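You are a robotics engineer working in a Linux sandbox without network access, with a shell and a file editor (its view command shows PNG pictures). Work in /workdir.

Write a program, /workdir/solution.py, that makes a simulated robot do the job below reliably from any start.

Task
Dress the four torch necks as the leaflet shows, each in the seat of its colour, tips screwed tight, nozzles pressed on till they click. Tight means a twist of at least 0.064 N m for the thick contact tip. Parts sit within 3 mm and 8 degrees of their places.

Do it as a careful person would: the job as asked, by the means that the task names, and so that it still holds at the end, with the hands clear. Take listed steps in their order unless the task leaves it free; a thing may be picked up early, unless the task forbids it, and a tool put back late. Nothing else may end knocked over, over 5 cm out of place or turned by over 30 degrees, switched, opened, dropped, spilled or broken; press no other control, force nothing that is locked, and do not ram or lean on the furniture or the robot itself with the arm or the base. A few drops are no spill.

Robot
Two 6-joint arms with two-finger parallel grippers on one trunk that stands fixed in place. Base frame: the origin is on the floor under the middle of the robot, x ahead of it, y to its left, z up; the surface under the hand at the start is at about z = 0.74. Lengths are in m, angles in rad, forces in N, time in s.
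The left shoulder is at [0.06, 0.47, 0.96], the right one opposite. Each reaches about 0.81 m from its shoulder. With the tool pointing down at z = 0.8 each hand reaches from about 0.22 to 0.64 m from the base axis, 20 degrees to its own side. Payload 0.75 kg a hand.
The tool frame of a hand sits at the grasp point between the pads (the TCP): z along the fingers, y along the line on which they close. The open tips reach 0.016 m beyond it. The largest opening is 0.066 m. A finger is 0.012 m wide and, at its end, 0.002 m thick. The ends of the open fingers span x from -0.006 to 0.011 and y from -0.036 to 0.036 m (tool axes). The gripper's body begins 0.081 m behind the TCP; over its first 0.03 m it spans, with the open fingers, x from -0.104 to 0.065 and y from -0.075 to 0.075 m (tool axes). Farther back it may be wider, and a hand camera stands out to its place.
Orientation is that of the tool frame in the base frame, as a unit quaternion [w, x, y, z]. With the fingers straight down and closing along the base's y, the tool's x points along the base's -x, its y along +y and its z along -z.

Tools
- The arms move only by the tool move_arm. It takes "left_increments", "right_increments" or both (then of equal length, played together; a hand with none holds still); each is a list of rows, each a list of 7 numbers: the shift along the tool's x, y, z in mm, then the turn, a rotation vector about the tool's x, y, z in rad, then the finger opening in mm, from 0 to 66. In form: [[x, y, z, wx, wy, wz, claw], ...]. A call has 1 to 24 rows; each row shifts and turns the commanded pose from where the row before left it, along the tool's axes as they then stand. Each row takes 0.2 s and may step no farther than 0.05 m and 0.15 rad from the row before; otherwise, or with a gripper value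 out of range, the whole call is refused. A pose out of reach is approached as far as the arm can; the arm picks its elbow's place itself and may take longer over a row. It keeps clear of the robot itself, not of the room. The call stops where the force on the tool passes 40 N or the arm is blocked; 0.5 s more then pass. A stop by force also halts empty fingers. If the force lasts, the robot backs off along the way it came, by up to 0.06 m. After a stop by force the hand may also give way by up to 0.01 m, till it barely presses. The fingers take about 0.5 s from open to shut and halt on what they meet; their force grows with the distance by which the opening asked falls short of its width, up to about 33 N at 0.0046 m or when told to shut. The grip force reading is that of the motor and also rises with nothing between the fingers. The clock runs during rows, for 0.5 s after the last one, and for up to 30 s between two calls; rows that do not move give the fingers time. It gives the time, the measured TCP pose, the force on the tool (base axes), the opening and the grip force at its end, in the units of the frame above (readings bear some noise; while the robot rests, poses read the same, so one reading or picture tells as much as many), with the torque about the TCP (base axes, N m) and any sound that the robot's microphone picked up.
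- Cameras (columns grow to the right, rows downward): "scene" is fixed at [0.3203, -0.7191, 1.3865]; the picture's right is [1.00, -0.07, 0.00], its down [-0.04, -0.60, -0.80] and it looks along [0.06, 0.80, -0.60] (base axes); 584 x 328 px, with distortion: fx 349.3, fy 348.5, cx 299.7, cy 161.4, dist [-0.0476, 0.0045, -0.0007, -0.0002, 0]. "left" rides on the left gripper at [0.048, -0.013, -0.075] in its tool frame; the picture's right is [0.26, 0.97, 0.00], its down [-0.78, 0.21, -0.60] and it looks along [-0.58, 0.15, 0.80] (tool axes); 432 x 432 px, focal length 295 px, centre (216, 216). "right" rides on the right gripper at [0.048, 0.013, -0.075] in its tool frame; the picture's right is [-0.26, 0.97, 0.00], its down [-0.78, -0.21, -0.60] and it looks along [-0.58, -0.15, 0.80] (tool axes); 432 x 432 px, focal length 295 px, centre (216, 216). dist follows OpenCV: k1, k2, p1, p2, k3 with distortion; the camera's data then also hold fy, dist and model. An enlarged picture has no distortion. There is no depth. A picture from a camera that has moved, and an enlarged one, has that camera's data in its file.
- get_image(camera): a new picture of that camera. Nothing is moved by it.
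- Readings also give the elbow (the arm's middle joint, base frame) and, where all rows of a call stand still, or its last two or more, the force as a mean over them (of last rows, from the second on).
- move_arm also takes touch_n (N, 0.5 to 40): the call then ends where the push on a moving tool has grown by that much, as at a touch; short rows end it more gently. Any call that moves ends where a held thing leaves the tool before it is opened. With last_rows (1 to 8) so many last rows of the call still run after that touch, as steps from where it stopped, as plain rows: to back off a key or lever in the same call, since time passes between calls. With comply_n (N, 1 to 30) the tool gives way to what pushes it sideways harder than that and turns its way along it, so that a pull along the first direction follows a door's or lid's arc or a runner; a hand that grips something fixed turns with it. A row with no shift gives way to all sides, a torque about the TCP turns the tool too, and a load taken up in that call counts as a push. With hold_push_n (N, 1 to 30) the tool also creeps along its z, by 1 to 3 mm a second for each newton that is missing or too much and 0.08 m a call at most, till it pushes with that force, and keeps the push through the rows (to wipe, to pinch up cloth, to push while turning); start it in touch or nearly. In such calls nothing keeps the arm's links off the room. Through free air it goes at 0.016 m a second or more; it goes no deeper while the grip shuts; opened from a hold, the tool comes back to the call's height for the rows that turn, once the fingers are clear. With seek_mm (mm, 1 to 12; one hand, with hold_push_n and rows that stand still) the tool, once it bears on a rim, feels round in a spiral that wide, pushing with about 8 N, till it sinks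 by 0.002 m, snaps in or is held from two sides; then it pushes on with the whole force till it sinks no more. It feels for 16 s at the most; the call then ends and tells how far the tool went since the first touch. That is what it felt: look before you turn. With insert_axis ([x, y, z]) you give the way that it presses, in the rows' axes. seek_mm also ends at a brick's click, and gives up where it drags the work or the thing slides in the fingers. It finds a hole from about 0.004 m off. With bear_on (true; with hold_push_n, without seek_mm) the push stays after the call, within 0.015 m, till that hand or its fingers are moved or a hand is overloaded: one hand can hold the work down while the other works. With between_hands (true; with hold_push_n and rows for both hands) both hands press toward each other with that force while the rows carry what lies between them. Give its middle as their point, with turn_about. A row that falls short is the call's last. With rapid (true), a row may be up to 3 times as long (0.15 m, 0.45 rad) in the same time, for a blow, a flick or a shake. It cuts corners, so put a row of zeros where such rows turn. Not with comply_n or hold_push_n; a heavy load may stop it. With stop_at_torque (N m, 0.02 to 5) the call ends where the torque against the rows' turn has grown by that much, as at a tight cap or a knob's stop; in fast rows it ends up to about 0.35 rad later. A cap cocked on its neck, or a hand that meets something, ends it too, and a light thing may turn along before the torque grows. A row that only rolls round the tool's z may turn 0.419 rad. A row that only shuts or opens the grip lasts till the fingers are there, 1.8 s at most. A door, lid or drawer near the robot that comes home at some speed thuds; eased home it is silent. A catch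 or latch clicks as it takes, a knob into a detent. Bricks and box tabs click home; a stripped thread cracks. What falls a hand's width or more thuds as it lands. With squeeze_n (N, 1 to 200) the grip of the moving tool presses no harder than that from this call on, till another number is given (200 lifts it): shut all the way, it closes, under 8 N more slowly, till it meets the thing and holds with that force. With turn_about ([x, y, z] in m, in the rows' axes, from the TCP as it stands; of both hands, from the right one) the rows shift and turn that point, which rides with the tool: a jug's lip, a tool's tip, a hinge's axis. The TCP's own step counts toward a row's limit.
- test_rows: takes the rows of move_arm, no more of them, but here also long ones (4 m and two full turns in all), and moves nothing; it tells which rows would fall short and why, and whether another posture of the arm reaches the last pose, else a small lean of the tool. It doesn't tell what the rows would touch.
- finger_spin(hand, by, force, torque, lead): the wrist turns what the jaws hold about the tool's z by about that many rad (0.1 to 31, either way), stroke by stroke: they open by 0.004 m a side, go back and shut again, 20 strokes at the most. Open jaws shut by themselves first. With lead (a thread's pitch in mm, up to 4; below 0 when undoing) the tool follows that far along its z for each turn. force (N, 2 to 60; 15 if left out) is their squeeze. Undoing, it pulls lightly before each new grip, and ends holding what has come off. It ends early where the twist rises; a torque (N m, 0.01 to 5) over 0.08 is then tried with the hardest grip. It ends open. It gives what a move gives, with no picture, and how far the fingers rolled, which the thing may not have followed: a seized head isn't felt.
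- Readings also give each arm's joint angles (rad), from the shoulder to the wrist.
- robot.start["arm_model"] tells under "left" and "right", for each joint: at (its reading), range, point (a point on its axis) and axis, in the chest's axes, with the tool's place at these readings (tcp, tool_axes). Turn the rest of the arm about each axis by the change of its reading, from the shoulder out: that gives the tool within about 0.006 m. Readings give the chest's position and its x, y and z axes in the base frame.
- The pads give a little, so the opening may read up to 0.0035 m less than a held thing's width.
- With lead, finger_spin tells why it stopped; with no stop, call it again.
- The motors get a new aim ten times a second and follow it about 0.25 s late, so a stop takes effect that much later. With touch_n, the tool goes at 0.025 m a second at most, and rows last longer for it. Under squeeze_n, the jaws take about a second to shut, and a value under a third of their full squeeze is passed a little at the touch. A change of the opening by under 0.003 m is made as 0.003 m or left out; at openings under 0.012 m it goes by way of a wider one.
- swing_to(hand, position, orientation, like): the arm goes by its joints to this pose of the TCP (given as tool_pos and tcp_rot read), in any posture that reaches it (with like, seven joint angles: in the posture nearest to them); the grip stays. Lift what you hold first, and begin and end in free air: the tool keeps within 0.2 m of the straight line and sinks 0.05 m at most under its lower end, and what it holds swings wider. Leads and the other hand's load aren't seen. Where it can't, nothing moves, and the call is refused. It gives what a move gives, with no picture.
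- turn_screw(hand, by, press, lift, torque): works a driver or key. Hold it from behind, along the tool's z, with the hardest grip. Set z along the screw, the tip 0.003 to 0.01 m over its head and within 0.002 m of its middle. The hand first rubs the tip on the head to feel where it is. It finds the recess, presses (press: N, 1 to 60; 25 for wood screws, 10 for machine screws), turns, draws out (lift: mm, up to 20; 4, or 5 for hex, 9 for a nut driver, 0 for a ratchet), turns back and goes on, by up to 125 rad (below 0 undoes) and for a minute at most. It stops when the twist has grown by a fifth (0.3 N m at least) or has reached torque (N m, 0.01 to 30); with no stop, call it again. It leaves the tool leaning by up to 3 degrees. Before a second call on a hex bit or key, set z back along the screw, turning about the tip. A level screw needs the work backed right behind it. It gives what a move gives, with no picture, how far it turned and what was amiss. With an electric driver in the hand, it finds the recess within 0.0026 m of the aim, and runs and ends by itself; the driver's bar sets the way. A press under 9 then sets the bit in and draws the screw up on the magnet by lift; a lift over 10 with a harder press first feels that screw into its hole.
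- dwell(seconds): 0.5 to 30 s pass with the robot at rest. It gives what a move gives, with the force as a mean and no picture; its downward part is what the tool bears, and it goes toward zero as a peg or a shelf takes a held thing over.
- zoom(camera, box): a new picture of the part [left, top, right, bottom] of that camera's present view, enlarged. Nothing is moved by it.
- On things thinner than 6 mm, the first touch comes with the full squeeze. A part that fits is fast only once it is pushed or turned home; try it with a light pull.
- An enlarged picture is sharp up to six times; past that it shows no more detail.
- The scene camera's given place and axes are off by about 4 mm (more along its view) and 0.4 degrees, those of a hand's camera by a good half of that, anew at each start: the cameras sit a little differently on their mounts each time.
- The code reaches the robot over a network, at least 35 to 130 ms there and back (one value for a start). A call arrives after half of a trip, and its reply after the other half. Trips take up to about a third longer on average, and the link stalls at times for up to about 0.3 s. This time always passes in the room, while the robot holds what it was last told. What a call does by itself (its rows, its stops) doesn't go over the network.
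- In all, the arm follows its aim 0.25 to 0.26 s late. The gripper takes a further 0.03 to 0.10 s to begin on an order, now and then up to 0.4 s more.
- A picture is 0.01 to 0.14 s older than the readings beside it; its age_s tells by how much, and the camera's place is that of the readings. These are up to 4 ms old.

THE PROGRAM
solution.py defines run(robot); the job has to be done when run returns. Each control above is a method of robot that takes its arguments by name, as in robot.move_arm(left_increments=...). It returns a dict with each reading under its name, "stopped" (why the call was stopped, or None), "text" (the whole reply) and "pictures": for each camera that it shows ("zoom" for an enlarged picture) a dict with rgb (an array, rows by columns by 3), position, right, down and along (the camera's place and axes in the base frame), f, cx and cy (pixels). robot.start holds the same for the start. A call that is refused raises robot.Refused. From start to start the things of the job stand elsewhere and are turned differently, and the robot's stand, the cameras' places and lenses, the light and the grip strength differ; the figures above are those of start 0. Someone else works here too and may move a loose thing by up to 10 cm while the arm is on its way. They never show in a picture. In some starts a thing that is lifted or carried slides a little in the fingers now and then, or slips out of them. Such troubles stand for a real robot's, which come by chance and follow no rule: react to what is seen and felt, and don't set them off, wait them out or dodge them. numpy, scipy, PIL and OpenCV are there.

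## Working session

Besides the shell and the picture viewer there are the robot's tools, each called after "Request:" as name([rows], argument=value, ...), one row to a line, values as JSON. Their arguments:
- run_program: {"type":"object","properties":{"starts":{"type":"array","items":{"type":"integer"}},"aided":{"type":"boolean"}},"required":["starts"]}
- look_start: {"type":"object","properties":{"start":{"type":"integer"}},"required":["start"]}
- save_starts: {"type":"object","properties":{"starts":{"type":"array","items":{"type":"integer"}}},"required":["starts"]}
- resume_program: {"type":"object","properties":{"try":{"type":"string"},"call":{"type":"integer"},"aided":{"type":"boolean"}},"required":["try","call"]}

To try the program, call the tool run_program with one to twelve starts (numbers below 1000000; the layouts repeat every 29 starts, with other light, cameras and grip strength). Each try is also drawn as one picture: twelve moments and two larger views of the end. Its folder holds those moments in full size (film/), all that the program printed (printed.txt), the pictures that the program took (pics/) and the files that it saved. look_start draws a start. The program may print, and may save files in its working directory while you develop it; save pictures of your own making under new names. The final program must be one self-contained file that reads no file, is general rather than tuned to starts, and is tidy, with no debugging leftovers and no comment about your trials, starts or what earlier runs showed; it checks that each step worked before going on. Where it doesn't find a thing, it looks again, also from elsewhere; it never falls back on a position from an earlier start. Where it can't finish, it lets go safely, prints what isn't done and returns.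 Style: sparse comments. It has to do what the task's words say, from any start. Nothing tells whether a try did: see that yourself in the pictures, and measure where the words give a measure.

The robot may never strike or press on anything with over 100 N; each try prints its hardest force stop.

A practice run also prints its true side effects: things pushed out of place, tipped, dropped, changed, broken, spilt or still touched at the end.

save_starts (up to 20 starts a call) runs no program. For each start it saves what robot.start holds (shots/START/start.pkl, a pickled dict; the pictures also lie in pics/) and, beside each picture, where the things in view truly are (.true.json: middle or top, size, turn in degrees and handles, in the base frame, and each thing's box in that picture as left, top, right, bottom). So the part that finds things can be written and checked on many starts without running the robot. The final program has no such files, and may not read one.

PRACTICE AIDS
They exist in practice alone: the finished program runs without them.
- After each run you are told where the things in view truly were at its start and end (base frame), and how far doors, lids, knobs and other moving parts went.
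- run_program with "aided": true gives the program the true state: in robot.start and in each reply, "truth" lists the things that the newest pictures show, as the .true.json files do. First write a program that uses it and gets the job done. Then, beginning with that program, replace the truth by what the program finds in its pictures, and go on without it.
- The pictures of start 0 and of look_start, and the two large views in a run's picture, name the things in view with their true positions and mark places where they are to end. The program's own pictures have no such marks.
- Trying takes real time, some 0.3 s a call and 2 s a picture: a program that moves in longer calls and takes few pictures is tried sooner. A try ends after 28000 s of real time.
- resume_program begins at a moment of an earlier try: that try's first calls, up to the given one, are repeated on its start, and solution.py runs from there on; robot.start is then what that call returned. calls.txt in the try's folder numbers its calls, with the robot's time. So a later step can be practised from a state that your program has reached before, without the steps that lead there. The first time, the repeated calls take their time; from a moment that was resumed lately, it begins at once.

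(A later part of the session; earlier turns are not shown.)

```bash
cd /workdir && cat mk && wc -l src/*.py && cat src/kin.py src/view.py
```

```text
#!/bin/bash
cd /workdir
S=""; for m in kin view shapes world arm bench parts find plan skills job; do [ -f src/$m.py ] && S="$S src/$m.py"; done
cat $S src/dev.py > lib.py
cat lib.py "$@" > solution.py; python -m py_compile solution.py
   243 src/arm.py
    68 src/bench.py
   152 src/dev.py
   208 src/find.py
   314 src/job.py
   153 src/kin.py
   136 src/parts.py
   312 src/plan.py
   184 src/shapes.py
   436 src/skills.py
   184 src/view.py
   126 src/world.py
  2516 total
import collections
import contextlib
import copy
import functools
import itertools

import numpy as np
import cv2
from scipy.optimize import linear_sum_assignment
from scipy.spatial import ConvexHull
from scipy.spatial.transform import Rotation

HANDS = ("left", "right")
SIGN = {"left": np.array([-1, 1, 1, -1, 1, -1.0]), "right": np.ones(6)}
SHOULDER = {"left": np.array([0.06, 0.47, 0.96]), "right": np.array([0.06, -0.47, 0.96])}
Q_LOW = np.array([-3.05, -1.81, 0.04, -3.05, -1.83, -3.05])
Q_HIGH = np.array([3.05, 1.22, 3.10, 3.05, 2.19, 3.05])
ELBOW_X, UPPER, FORE, HAND = 0.0595, 0.3, 0.3, 0.1998
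EX, EY, EZ = np.eye(3)


def unit(v):
    return np.asarray(v, float) / np.linalg.norm(v, axis=-1, keepdims=True)


def rot(v):
    return cv2.Rodrigues(np.asarray(v, float))[0]


def turn(a, i, j):
    R = np.zeros(np.shape(a) + (3, 3))
    R[..., i, i] = R[..., j, j] = np.cos(a)
    R[..., j, i] = np.sin(a)
    R[..., i, j] = -R[..., j, i]
    R[..., 3 - i - j, 3 - i - j] = 1
    return R


def rx(a):
    return turn(a, 1, 2)


def ry(a):
    return turn(a, 2, 0)


def rz(a):
    return turn(a, 0, 1)


def rotvec(R):
    return Rotation.from_matrix(R).as_rotvec()


def wrap(a, period=2 * np.pi):
    return (a + period / 2) % period - period / 2


def pose(R=np.eye(3), p=(0, 0, 0)):
    T = np.zeros(np.broadcast_shapes(np.shape(R)[:-2], np.shape(p)[:-1]) + (4, 4))
    T[..., :3, :3], T[..., :3, 3], T[..., 3, 3] = R, p, 1
    return T


def inv(T):
    R = np.swapaxes(T[..., :3, :3], -1, -2)
    return pose(R, -(R @ T[..., :3, 3:])[..., 0])


def apply(T, X):
    X = np.asarray(X, float)
    p = T[..., :3, 3]
    return X @ np.swapaxes(T[..., :3, :3], -1, -2) + (p if X.ndim == 1 else p[..., None, :])


def shifted(T, d):
    return pose(T[..., :3, :3], T[..., :3, 3] + d)


def backed(T, d):
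    return shifted(T, -d * T[..., :3, 2])


def nudged(T, x):
    """T turned about its own origin by x[3:] and shifted by x[:3], in the outer axes."""
    return pose(rot(x[3:6]) @ T[:3, :3], T[:3, 3] + x[:3])


def offset(A, B):
    """The nudge that takes pose A to pose B."""
    R = B[..., :3, :3] @ np.swapaxes(A[..., :3, :3], -1, -2)
    return np.concatenate([B[..., :3, 3] - A[..., :3, 3], rotvec(R)], -1)


def chain(hand, q):
    """Elbow, wrist, the axes of the six joints and the tool's pose."""
    q = np.moveaxis(np.asarray(q, float), -1, 0)
    base = rz(q[0])
    elbow = SHOULDER[hand] + base @ ry(q[1]) @ (ELBOW_X, 0, UPPER)
    fore = base @ ry(q[1] + q[2])
    wrist = elbow + fore[..., 2] * FORE
    rolled = fore @ rz(q[3])
    R = rolled @ ry(q[4]) @ rz(q[5])
    axes = base[..., 2], base[..., 1], base[..., 1], fore[..., 2], rolled[..., 1], R[..., 2]
    return elbow, wrist, axes, pose(R, wrist + R[..., 2] * HAND)


def fk(hand, q):
    return chain(hand, q)[3]


def jacobian(hand, q, point=(0, 0, 0)):
    """How a point of the tool moves with each joint."""
    elbow, wrist, axes, T = chain(hand, q)
    return np.cross(axes, apply(T, point) - np.array([SHOULDER[hand]] * 2 + [elbow] + [wrist] * 3)).T


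def gravity_torques(hand, q):
    elbow, wrist, axes, T = chain(hand, q)
    upper, fore, tool = elbow - SHOULDER[hand], wrist - elbow, T[..., :3, :3] @ (-0.008, 0, 0.09)
    moments = {4: 0.75 * tool, 2: 0.75 * tool + 1.175 * fore, 1: 0.75 * tool + 1.175 * fore + 2.03 * upper}
    out = np.zeros(np.shape(q))
    for j, m in moments.items():
        out[..., j] = 9.81 * (m[..., 0] * axes[j][..., 1] - m[..., 1] * axes[j][..., 0])
    return out


def ik(hand, T, flip):
    """Joints for a tool pose, with the wrist bent one way (flip = 1) or the other (-1); NaN beyond the arm's length."""
    w = T[..., :3, 3] - T[..., :3, 2] * HAND - SHOULDER[hand]
    a, lean = np.hypot(ELBOW_X, UPPER), np.arctan2(ELBOW_X, UPPER)
    c = ((w ** 2).sum(-1) - a * a - FORE ** 2) / (2 * a * FORE)
    bend = np.arccos(np.where(np.abs(c) < 1, c, np.nan))
    q0, q2 = np.arctan2(w[..., 1], w[..., 0]), bend + lean
    q1 = np.arctan2(np.hypot(w[..., 0], w[..., 1]), w[..., 2]) - np.arctan2(FORE * np.sin(bend), a + FORE * np.cos(bend)) - lean
    W = ry(-q1 - q2) @ rz(-q0) @ T[..., :3, :3]
    return np.stack([q0, q1, q2, np.arctan2(flip * W[..., 1, 2], flip * W[..., 0, 2]), flip * np.arccos(np.clip(W[..., 2, 2], -1, 1)),
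                     np.arctan2(flip * W[..., 2, 1], -flip * W[..., 2, 0])], -1)


def ease(q):
    """From 0 at a joint limit or a singular posture to 1 well away from them; -1 out of reach."""
    parts = [np.abs(q[..., 4]) / 0.5, (q[..., 2] - 0.42) / 0.45, np.minimum(q - Q_LOW, Q_HIGH - q).min(-1) / 0.4]
    return np.nan_to_num(np.minimum(np.min(parts, 0), 1), nan=-1)


def aim(azimuth, tilt, roll=0.0):
    """Tool axes: fingers down, leaned by tilt toward the azimuth, then rolled about their own length."""
    return rz(azimuth) @ ry(np.pi - tilt) @ rz(roll)


def combinations(*values):
    return [g.ravel() for g in np.meshgrid(*values, indexing="ij")]


BRIGHT, DARK, COLOURED, ANY, WARM = range(5)


class View:
    """A picture with its lens; T is the camera's pose, blocked marks pixels that show the own fingers."""

    def __init__(self, pic, gain=None):
        raw = np.asarray(pic["rgb"], np.float32)
        self.gain = self.grey_gain(raw) if gain is None else gain
        self.rgb = raw * self.gain
        self.h, self.w = raw.shape[:2]
        self.f = np.array([pic["f"], pic.get("fy", pic["f"])], float)
        self.c = np.array([pic["cx"], pic["cy"]], float)
        self.dist = np.asarray(pic["dist"], float) if pic.get("dist") is not None else None
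        axes = np.column_stack([pic["right"], pic["down"], pic["along"]])
        self.T = self.given = pose(Rotation.from_matrix(axes).as_matrix(), pic["position"])
        self.blocked = np.zeros((self.h, self.w), np.uint8)

    @staticmethod
    def grey_gain(raw):
        px = raw[::3, ::3].reshape(-1, 3)
        px = px[(px.min(1) > 70) & (px.max(1) < 245) & (np.ptp(px, axis=1) < 0.25 * px.max(1))]
        if len(px) < 200:
            return np.ones(3, np.float32)
        return (1 / np.median(px / px.mean(1, keepdims=True), axis=0)).astype(np.float32)

    def project(self, X, T=None):
        T = self.T if T is None else T
        P = (np.asarray(X, float) - T[:3, 3]) @ T[:3, :3]
        xy = P[..., :2] / np.maximum(P[..., 2:], 1e-3)
        if self.dist is not None:
            k1, k2, p1, p2, k3 = self.dist
            x, y = np.clip(xy[..., 0], -2, 2), np.clip(xy[..., 1], -2, 2)
            r2 = x * x + y * y
            g = 1 + r2 * (k1 + r2 * (k2 + r2 * k3))
            xy = np.stack([x * g + 2 * p1 * x * y + p2 * (r2 + 2 * x * x),
                           y * g + p1 * (r2 + 2 * y * y) + 2 * p2 * x * y], -1)
        return xy * self.f + self.c

    def rays(self, uv):
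        uv = np.asarray(uv, float)
        xy = (uv - self.c) / self.f
        if self.dist is not None:
            xy = cv2.undistortPoints(xy.reshape(-1, 1, 2), np.eye(3), self.dist).reshape(uv.shape)
        return np.concatenate([xy, np.ones_like(xy[..., :1])], -1) @ self.T[:3, :3].T

    def on_plane(self, uv, z):
        d = self.rays(uv)
        return self.T[:3, 3] + d * (z - self.T[2, 3]) / np.minimum(d[..., 2:], -1e-3)

    def depth(self, X):
        return (np.asarray(X) - self.T[:3, 3]) @ self.T[:3, 2]

    def sample(self, img, uv, border=cv2.BORDER_REPLICATE):
        m = np.clip(uv - 0.5, -1e4, 1e4).astype(np.float32).reshape(len(uv), -1, 2)
        out = cv2.remap(img, m, None, cv2.INTER_LINEAR, borderMode=border)
        return out.reshape(uv.shape[:-1] + img.shape[2:])

    def covered(self, solids):
        """Marks the blocked pixels and those that show one of these convex solids."""
        mask = self.blocked.copy()
        for X in solids:
            X = np.vstack([X, np.linspace(X, X.mean(0), 4).reshape(-1, 3)])
            X = X[self.depth(X) > 0.004]
            if len(X) > 2:
                hull = cv2.convexHull(np.clip(self.project(X), -2e4, 2e4).astype(np.int32))
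                cv2.fillConvexPoly(mask, hull, 1)
                cv2.polylines(mask, [hull], True, 1, int(self.f[0] / 60) + 1)
        return mask

    def free(self, uv, masked=True):
        u, v = uv[..., 0], uv[..., 1]
        inside = (u > 2) & (v > 2) & (u < self.w - 2) & (v < self.h - 2)
        if not masked:
            return inside
        return inside & (self.blocked[np.clip(v, 0, self.h - 1).astype(int), np.clip(u, 0, self.w - 1).astype(int)] == 0)

    def find_edges(self, E, reach, T=None, masked=True):
        """Looks across each model edge point for the picture's edge: indices, places, normals."""
        X, tangent, out, kind = E[:, :3], E[:, 3:6], E[:, 6:9], E[:, 9]
        uv = self.project(X, T)
        along = self.project(X + 1e-4 * tangent, T) - uv
        along /= np.linalg.norm(along, axis=1, keepdims=True) + 1e-12
        normal = np.column_stack([along[:, 1], -along[:, 0]])
        normal *= np.where(((self.project(X + 1e-4 * out, T) - uv) * normal).sum(1) < 0, -1, 1)[:, None]
        idx = np.flatnonzero(self.free(uv, masked))
        if not len(idx):
            return idx, np.zeros((0, 2)), np.zeros((0, 2))
        uv, along, normal, kind = uv[idx], along[idx], normal[idx], kind[idx, None]
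        s = np.arange(-np.ceil(reach) - 2.5, np.ceil(reach) + 2.6, 0.5)
        grid = (uv[:, None, None] + s[None, :, None, None] * normal[:, None, None]
                + np.array([-1.2, 0, 1.2])[None, None, :, None] * along[:, None, None])
        p = self.sample(self.rgb, grid).mean(2)
        p = np.concatenate([p, np.ptp(p, axis=2, keepdims=True)], 2)
        g = (p[:, :-4] + p[:, 1:-3] - p[:, 3:-1] - p[:, 4:]) / 3
        s = s[2:-2]
        lum, change = g[..., :3].mean(2), np.sqrt((g[..., :3] ** 2).mean(2))
        g = np.select([kind == BRIGHT, kind == DARK, kind == COLOURED, kind == WARM],
                      [lum, -lum, g[..., 3], np.maximum(g[..., 0] - g[..., 2], 0) + 0.3 * change], change)
        peak = (g[:, 1:-1] >= g[:, :-2]) & (g[:, 1:-1] > g[:, 2:])
        score = peak * np.sqrt(np.maximum(g[:, 1:-1], 0)) * np.exp(-0.5 * (s[1:-1] / reach) ** 2)
        k = score.argmax(1) + 1
        rows = np.arange(len(k))
        a, b, c = g[rows, k - 1], g[rows, k], g[rows, k + 1]
        found = uv + (s[k] + 0.25 * (a - c) / np.minimum(a - 2 * b + c, -1e-6))[:, None] * normal
        ok = (score.max(1) > 0) & (b > 3.5) & self.free(found, masked)
        return idx[ok], found[ok], normal[ok]


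def edge_rows(X, tangent, out, kind):
    E = np.empty((len(X), 10))
    E[:, :3], E[:, 3:6], E[:, 6:9], E[:, 9] = X, tangent, out, kind
    return E


def moved(T, E):
    R = T[:3, :3].T
    return np.column_stack([apply(T, E[:, :3]), E[:, 3:6] @ R, E[:, 6:9] @ R, E[:, 9]])


def line_edge(a, b, out, kind, n):
    a, b = np.asarray(a, float), np.asarray(b, float)
    return edge_rows(a + np.outer((np.arange(n) + 0.8) / (n + 0.6), b - a), unit(b - a), out, kind)


def circle_edge(centre, r, kind, n, way=1):
    a = (np.arange(n) + 0.5) * 2 * np.pi / n
    e = np.column_stack([np.cos(a), np.sin(a), 0 * a])
    return edge_rows(centre + r * e, np.cross(EZ, e), way * e, kind)


def rect_edge(centre, hx, hy, kind, nx, ny):
    c = np.asarray(centre, float)
    return np.vstack([line_edge(c + (s * hx, -hy, 0), c + (s * hx, hy, 0), s * EX, kind, ny) for s in (-1, 1)]
                     + [line_edge(c + (-hx, s * hy, 0), c + (hx, s * hy, 0), s * EY, kind, nx) for s in (-1, 1)])


def box_outline(lo, hi, eye, kind, counts, foot=True):
    """The outline of an axis-parallel box as seen from eye."""
    ends, out = np.array([lo, hi], float), []
    facing = np.array([eye < ends[0], eye > ends[1]])
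    for k in range(3):
        i, j = (k + 1) % 3, (k + 2) % 3
        for si in (0, 1):
            for sj in (0, 1):
                if facing[si, i] != facing[sj, j]:
                    a, b, n = np.zeros(3), np.zeros(3), np.zeros(3)
                    a[[i, j, k]] = ends[si, i], ends[sj, j], ends[0, k]
                    b[[i, j, k]] = ends[si, i], ends[sj, j], ends[1, k]
                    n[[i, j]] = 2 * si - 1, 2 * sj - 1
                    if foot or n[2] >= 0:
                        out.append(line_edge(a, b, n, kind, counts[k]))
    return np.vstack(out) if out else np.zeros((0, 10))


def behind_box(X, eye, lo, hi):
    d = X - eye
    d = np.where(np.abs(d) < 1e-9, 1e-9, d)
    t = np.sort(np.stack([(np.add(lo, 5e-4) - eye) / d, (np.subtract(hi, 5e-4) - eye) / d]), axis=0)
    return np.maximum(t[0].max(-1), 0) < np.minimum(t[1].min(-1), 1)


def behind_post(X, eye, xy, r, z0, z1):
    d = X - eye
    dz = np.where(np.abs(d[..., 2]) < 1e-9, 1e-9, d[..., 2])
    ta, tb = (z0 - eye[2]) / dz, (z1 - eye[2]) / dz
    lo, hi = np.maximum(np.minimum(ta, tb), 0), np.minimum(np.maximum(ta, tb), 1)
    e = np.asarray(xy) - eye[:2]
    t = np.clip(d[..., :2] @ e / np.maximum((d[..., :2] ** 2).sum(-1), 1e-12), lo, np.maximum(lo, hi))
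    return (lo < hi) & (np.linalg.norm(t[..., None] * d[..., :2] - e, axis=-1) < r)


def solve(residuals, x, sigma, x0, scale, steps=4, plain=False):
    """Robust Gauss-Newton with a Gaussian prior; gives x, the residuals and the information."""
    x, sigma = np.array(x, float), np.asarray(sigma, float)
    for _ in range(steps):
        r = residuals(x)
        J = np.column_stack([(residuals(x + 1e-6 * e) - r) / 1e-6 for e in np.eye(len(x))])
        w = np.ones(len(r)) / scale ** 2 / (1 if plain else (1 + (r / scale) ** 2) ** 2)
        H = J.T @ (J * w[:, None])
        x -= np.linalg.solve(H + np.diag(sigma ** -2), J.T @ (w * r) + (x - x0) / sigma ** 2)
    return x, residuals(x), H
```

```bash
cd /workdir && cat src/shapes.py src/world.py
```

```text
# The world frame has the base's heights, its origin under the middle of the rail and y along the rail.
TABLE = 0.74
RAIL_TOP = 0.7715
RAIL = np.array([(-0.035, -0.145, TABLE), (0.035, 0.145, RAIL_TOP)])
TIP_REST = np.array([(-0.1289, -0.0949, TABLE), (-0.1011, 0.0949, 0.7516)])
HOLDER = np.array([(-0.1997, 0.2176, TABLE), (0.0797, 0.2725, 0.7628)])
RAIL_LUGS = np.array([(-0.012, -0.167, TABLE), (0.012, 0.167, 0.749)])
NEIGHBOURS = [np.array([(-0.3, -1, TABLE), (0.6, -0.44, 0.88)]), np.array([(-0.3, 0.46, TABLE), (0.6, 1, 0.85)])]
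WORK_AREA = np.array([(-0.279, -0.357), (0.29, 0.42)])
LEAFLET_WIDTH = 0.42
POCKETS = np.array([(0.07 * i - 0.165, 0.245, 0.7436) for i in range(4)])
SEATS = np.array([(0, 0.072 * (1.5 - i), RAIL_TOP) for i in range(4)])
LABELS = SEATS + (-0.0254, 0, 0.0006)
FOOT = 0.0197


def fixture_edges(eye):
    E = [box_outline(*TIP_REST, eye, COLOURED, (6, 24, 3)), box_outline(*HOLDER, eye, DARK, (24, 6, 3), False),
         rect_edge((0, 0, RAIL_TOP), *RAIL[1, :2], ANY, 8, 20)]
    for i in range(4):
        E += [rect_edge(LABELS[i], 0.0076, 0.0201, DARK, 3, 7), rect_edge(LABELS[i], 0.0057, 0.0182, BRIGHT, 3, 7),
              rect_edge(SEATS[i], 0.0075, 0.0097, DARK, 4, 4),
              circle_edge(np.array((-0.115, 0.048 * (1.5 - i), TIP_REST[1, 2])), 0.004, DARK, 10)]
    return np.vstack(E)


class Shape:
    """A body of revolution about z, with the origin at its lower end. Sizes are given in mm.

    profile: corners (r, z, look of the face that follows), round the section with the body on the left;
    posts: cylinders (r, z0, z1) that enclose it; marks: circles (r, z, outward r, outward z, look) on its faces.
    """

    def __init__(self, name, profile, posts, marks=()):
        self.name = name
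        self.corners = 1e-3 * np.array([p[:2] for p in profile], float)
        self.looks = [p[2] for p in profile]
        self.posts = 1e-3 * np.array(posts, float)
        self.marks = marks
        self.radius, self.length = self.corners.max(0)
        d = np.roll(self.corners, -1, 0) - self.corners
        self.normals = np.column_stack([d[:, 1], -d[:, 0]]) / np.linalg.norm(d, axis=1)[:, None]
        section = np.zeros((int(self.length * 1e4) + 12, int(self.radius * 1e4) + 12), np.uint8)
        cv2.fillPoly(section, [np.round(self.corners * 1e4 + (0, 5)).astype(np.int32)], 1)
        self.section = cv2.erode(section, np.ones((5, 5), np.uint8))
        self.shell = np.vstack([circle_edge(z * EZ, r, 0, 12)[:, :3] for r, z0, z1 in self.posts
                                for z in np.linspace(z0, z1, int((z1 - z0) / 0.009) + 2)])

    def distance(self, P):
        rho, z = np.hypot(P[..., 0], P[..., 1]), P[..., 2]
        out = np.inf
        for r, z0, z1 in self.posts:
            a, b = rho - r, np.maximum(z0 - z, z - z1)
            out = np.minimum(out, np.hypot(np.maximum(a, 0), np.maximum(b, 0)) + np.minimum(np.maximum(a, b), 0))
        return out

    def covers(self, T, X, eye):
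        P, e = apply(inv(T), X), apply(inv(T), eye)
        return np.any([behind_post(P, e, (0, 0), r + 0.0006, z0, z1) for r, z0, z1 in self.posts], 0)

    def hides(self, X, eye):
        d = eye - X
        steps = np.arange(0.001, np.hypot(self.length, 2 * self.radius), 0.001)
        P = X[:, None] + steps[:, None] * (d / np.linalg.norm(d, axis=1)[:, None])[:, None]
        rows = np.clip(P[..., 2] * 1e4 + 5, 0, len(self.section) - 1).astype(int)
        cols = np.minimum(np.hypot(P[..., 0], P[..., 1]) * 1e4, self.section.shape[1] - 1).astype(int)
        return self.section[rows, cols].any(1)

    def edges(self, eye, pitch):
        """The outline and the marks as seen from eye, in the body's frame."""
        E, far, side = [np.zeros((0, 10))], max(np.hypot(eye[0], eye[1]), 1e-6), np.arctan2(eye[1], eye[0])

        def ring(r, z, out, look):
            C = circle_edge(z * EZ, r, look, max(8, int(2 * np.pi * r / pitch)))
            radial = C[:, 6:9].copy()
            C[:, 6:9] = out[0] * radial + out[1] * EZ
            return C, lambda n: ((n[0] * radial + n[1] * EZ) * (eye - C[:, :3])).sum(1) > 0

        for k, ((r, z), n, look) in enumerate(zip(self.corners, self.normals, self.looks)):
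            (r1, z1), before = self.corners[(k + 1) % len(self.corners)], self.normals[k - 1]
            if look is not None and n[0] > 0.5 and z1 - z > 0.003:
                c = (r - (eye[2] - z) * n[1] / n[0]) / far
                for a in (side - np.arccos(c), side + np.arccos(c)) if abs(c) < 0.97 else ():
                    e = rz(a)[:, 0]
                    E.append(line_edge(r * e + z * EZ, r1 * e + z1 * EZ, e, look, int((z1 - z) / pitch) + 1))
            if look is not None and r > 0.002 and before[0] * n[1] - before[1] * n[0] > 0.3:
                C, facing = ring(r, z, before + n, look)
                E.append(C[facing(before) != facing(n)])
        for r, z, dr, dz, look in self.marks:
            C, facing = ring(1e-3 * r, 1e-3 * z, (dr, dz), look)
            E.append(C[facing((abs(dz), abs(dr)))])
        E = np.vstack(E)
        return E[~self.hides(E[:, :3], eye)]


NECK = Shape("neck", [(0, 0, None), (7, 0, None), (7, 19.9, None), (14, 19.9, ANY), (14, 26.9, ANY), (12, 29, ANY),
                      (12, 79, None), (14, 79, ANY), (14, 85, ANY), (10.5, 85, WARM), (10.5, 110.5, WARM),
                      (9, 112, WARM), (6.72, 112, WARM), (6.72, 133, WARM), (5.7, 134, WARM), (0, 134, None)],
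             [(11, 0, 20), (14, 20, 28), (12, 28, 79), (14, 79, 85), (10.5, 85, 112), (6.8, 112, 134)],
             [(10.5, 85.1, 0, -1, WARM), (5.7, 134, 1, 0, ANY), (4.8, 134, -1, 0, ANY), (14, 26.9, 1, 0, ANY),
              (12, 29.1, 0, -1, COLOURED)])
RING = Shape("ring", [(11.8, 0, WARM), (14.5, 0, WARM), (15, 0.5, WARM), (15, 9.5, WARM), (14.5, 10, WARM),
                      (11.8, 10, None), (11, 9.2, WARM), (11, 0.8, WARM)], [(15, 0, 10)])
DIFFUSER = Shape("diffuser", [(8, 0, ANY), (9.7, 0, ANY), (10.1, 0.4, ANY), (10.1, 18.7, BRIGHT), (9.7, 19.1, BRIGHT),
                              (8, 19.1, None), (7.2, 18.3, BRIGHT), (7.2, 0.8, None)], [(10.1, 0, 19)],
                 [(10.1, 18.75, 1, 0, BRIGHT), (7.4, 18.5, -1, 0, BRIGHT)])
TIP = Shape("tip", [(0, 0, None), (3.15, 0, WARM), (4, 1.6, None), (3.7, 2.2, WARM), (3.7, 8.5, None), (6, 8.5, WARM),
                    (6, 26.7, WARM), (3.5, 34.5, WARM), (0, 34.5, None)], [(4, 0, 8.5), (6, 8.5, 28), (5, 28, 34.5)])
NOZZLE = Shape("nozzle", [(11.7, 0, None), (14, 0, ANY), (14, 46, WARM), (10, 67, WARM), (7.5, 67, None), (10.9, 46, None),
                          (10.9, 0.8, None)], [(14, 0, 52), (12.4, 52, 67)], [(14, 46, 0, -1, WARM)])


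# A finger's cross-sections in the tool frame: z, the range of x, the range of y beyond half the opening.
FINGER = 1e-3 * np.array([(16, -1.6, 8.4, 0, 2.2), (-20, -14, 17, 3.4, 18.5), (-38, -25, 27, 5.2, 27), (-52, -29, 30, 6.5, 28),
                          (-70, -21, 21, 7, 28)])
# Boxes of the right gripper's body: slide, camera, bracket, wrist.
BODY = 1e-3 * np.array([[(-25, -76, -100), (25, 76, -70)], [(25, 0, -92), (62, 27, -68)],
                        [(-105, -26, -130), (-25, 26, -81)], [(-36, -32, -215), (28, 32, -100)]])
# Balls round the gripper (centre, radius) that are to stay off the front edge (x, z) of the robot's deck.
BALLS = 1e-3 * np.array([(0, -27, -88, 89), (0, 27, -88, 89), (0, -33, -31, 67), (0, 33, -31, 67), (-94, 0, -123, 63)])
DECK_EDGE = (0.146, 0.823)


def finger_corners(opening, side, sections=FINGER):
    return np.array([(x, side * (opening / 2 + y), z) for z, x0, x1, y0, y1 in sections for x in (x0, x1) for y in (y0, y1)])


def fingertips(opening):
    return np.vstack([finger_corners(opening, side, FINGER[:2]) for side in (-1, 1)])


def finger_edges(opening):
    E = []
    for s in (-1, 1):
        a, b, c, d, e = 1e-3 * np.array([(8, 0, 16.1), (-1.2, 0, 16.1), (-21.1, 5.4, -40), (8.9, 3.4, 14), (16, 17.5, -20)]) \
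            * (1, s, 1) + (0, s * opening / 2, 0)
        E += [line_edge(a, b, (0, -s, 1), DARK, 8), line_edge(b, c, (-1, -s, 0), DARK, 24),
              line_edge(d, e, (1, 0.3 * s, 0.5), DARK, 18)]
    return np.vstack(E)


def grid(*ranges):
    """Points on the faces of a box, given as (from, to, largest step) for each axis."""
    axes = [np.linspace(a, b, int(np.ceil(abs(b - a) / step)) + 1) for a, b, step in ranges]
    P = np.stack(np.meshgrid(*axes, indexing="ij"), -1)
    skin = np.ones(P.shape[:3], bool)
    skin[1:-1, 1:-1, 1:-1] = False
    return P[skin]


def finger_shell():
    P = []
    for z in 1e-3 * np.array([16, 13, 9, 5, 0, -6, -13, -20, -28, -36, -44, -52, -61]):
        x0, x1, y0, y1 = (np.interp(-z, -FINGER[:, 0], FINGER[:, k]) for k in (1, 2, 3, 4))
        x0, x1 = min(x0, -0.004), max(x1, 0.011)
        step = 0.0052 if z > -0.001 else 0.011
        xs, ys = np.linspace(x0, x1, int((x1 - x0) / step) + 2), np.linspace(y0, y1, int((y1 - y0) / step) + 2)
        P += [(x, y, z) for x in xs for y in ys if x in (x0, x1) or y in (y0, y1)]
    return np.array(P)


FINGER_SHELL = finger_shell()
FINGER_PLANES = ConvexHull(finger_corners(0, 1)).equations
BODY_SHELL = np.vstack([grid(*[(a, b, 0.024 if lo[2] < -0.2 else 0.014) for a, b in zip(lo, hi)]) for lo, hi in BODY])


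def gripper_shell(hand, opening):
    """Points on the gripper in the tool frame, and the room that each is to keep."""
    finger = FINGER_SHELL + opening / 2 * EY
    P = np.vstack([finger, finger * (1, -1, 1), BODY_SHELL * (1, 1 if hand == "right" else -1, 1)])
    return P, np.clip(0.03 * (0.016 - P[:, 2]), 0, 0.003)


def behind_fingers(X, eye, opening, margin=0.0006):
    hidden = np.zeros(len(X), bool)
    for side in (-1, 1):
        a, b = (P * (1, side, 1) - opening / 2 * EY for P in (eye, X))
        start = FINGER_PLANES[:, :3] @ a + FINGER_PLANES[:, 3] - margin
        slope = (b - a) @ FINGER_PLANES[:, :3].T
        t = -start / np.where(np.abs(slope) < 1e-12, 1e-12, slope)
        hidden |= np.where(slope < 0, t, 0).max(1) < np.where(slope >= 0, t, 1).min(1)
    return hidden


class Setback(Exception):
    """A move or a check has failed; the job goes on from what can then be seen."""


# A fit or a plan that has no solution raises ValueError.
FAILURES = (Setback, ValueError)


class Station:
    """A seat or a pocket; T is the pose of a neck that stands in it."""

    def __init__(self, place, is_seat):
        self.T, self.is_seat, self.colour = pose(p=place), is_seat, None

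    def __repr__(self):
        return f"the {self.colour} seat" if self.is_seat else "the holder"


class Thing:
    """A part: T is its pose in the world, or in the tool frame while it is held."""

    def __init__(self, shape, T, station=None):
        self.shape, self.T, self.station = shape, T, station
        self.colour, self.home, self.clicked, self.proud = None, False, False, 0
        self.turn_known = shape not in (NECK, TIP)

    def __repr__(self):
        return f"{self.colour or ''} {self.shape.name}".strip()

    @property
    def middle(self):
        return apply(self.T, self.shape.length / 2 * EZ)

    @property
    def upright(self):
        return abs(self.T[2, 2]) > 0.8


def box_distance(X, lo, hi):
    d = np.maximum(lo - X, X - hi)
    return np.sqrt((np.maximum(d, 0) ** 2).sum(-1)) + np.minimum(d.max(-1), 0)


def corners(lo, hi):
    return np.column_stack(combinations(*zip(lo, hi)))


class Leaflet:
    """A wedge whose front leans back from the y axis of T, between two values of y."""

    def __init__(self, T, lo, hi, slope=1.05, height=0.27):
        self.T, self.span = T, (lo, hi)
        run = height / np.tan(slope)
        self.corners = apply(T, [(x, y, z) for y in self.span for x, z in ((0, 0), (run, height), (2 * run, 0))])
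        self.planes = ConvexHull(self.corners).equations

    def distance(self, X):
        return (X @ self.planes[:, :3].T + self.planes[:, 3]).max(-1)


class World:
    def __init__(self):
        self.boxes = [RAIL, RAIL_LUGS, TIP_REST, HOLDER] + NEIGHBOURS
        self.leaflet = Leaflet(pose(p=(0.085, 0, TABLE)), -0.5, 0.6)
        self.seats = [Station(p - FOOT * EZ, True) for p in SEATS]
        self.pockets = [Station(p, False) for p in POCKETS]
        self.things = [Thing(NECK, s.T, s) for s in self.pockets]
        # Things that were not found where expected, and those of them that are still kept clear of.
        self.ghosts, self.phantoms = [], []
        self.daring = 0

    @contextlib.contextmanager
    def dare(self, daring):
        """Plans with smaller margins, from 0 to 1: loose things may be nudged, and joints go near their limits."""
        self.daring = daring
        try:
            yield
        finally:
            self.daring = 0

    def stack(self, station):
        return [t for t in self.things if t.station is station]

    def loose(self, shape=None):
        return [t for t in self.things if t.station is None and shape in (None, t.shape)]

    def missing(self, shape):
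        return len(self.seats) - sum(t.shape is shape for t in self.things)

    def gaps(self, X, skip=(), floor=TABLE, within=0.035):
        """The distance of each point from the floor and all things; exact up to within."""
        flat = np.reshape(X, (-1, 3))
        out = np.minimum(flat[:, 2] - floor, within)
        i = np.flatnonzero(flat[:, 0] > self.leaflet.corners[:, 0].min() - within)
        out[i] = np.minimum(out[i], self.leaflet.distance(flat[i]))
        low = np.flatnonzero(flat[:, 2] < 0.92 + within)
        P, d = flat[low], out[low]
        x, y, z = P.T.copy()

        def near(lo, hi):
            return np.flatnonzero((z < hi[2] + within) & (y > lo[1] - within) & (y < hi[1] + within)
                                  & (x > lo[0] - within) & (x < hi[0] + within))
        for lo, hi in self.boxes:
            i = near(lo, hi)
            d[i] = np.minimum(d[i], box_distance(P[i], lo, hi))
        for t in self.things + self.phantoms:
            if t not in skip:
                ends = np.array([t.T[:3, 3], t.T[:3, 3] + t.shape.length * t.T[:3, 2]])
                i = near(ends.min(0) - t.shape.radius, ends.max(0) + t.shape.radius)
                if len(i):
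                    d[i] = np.minimum(d[i], t.shape.distance((P[i] - t.T[:3, 3]) @ t.T[:3, :3]) + 0.007 * self.daring * (t.station is None))
        out[low] = d
        return out.reshape(np.shape(X)[:-1])

    def hidden(self, X, eye, skip=()):
        out = behind_box(X, eye, *RAIL) | behind_box(X, eye, *HOLDER) | behind_box(X, eye, *TIP_REST)
        if not len(X):
            return out
        centre = X.mean(0)
        ray, size = unit(centre - eye), np.linalg.norm(X - centre, axis=1).max()
        for t in self.things:
            if t not in skip and np.linalg.norm(np.cross(t.middle - eye, ray)) < size + t.shape.length:
                out |= t.shape.covers(t.T, X, eye)
        return out
```

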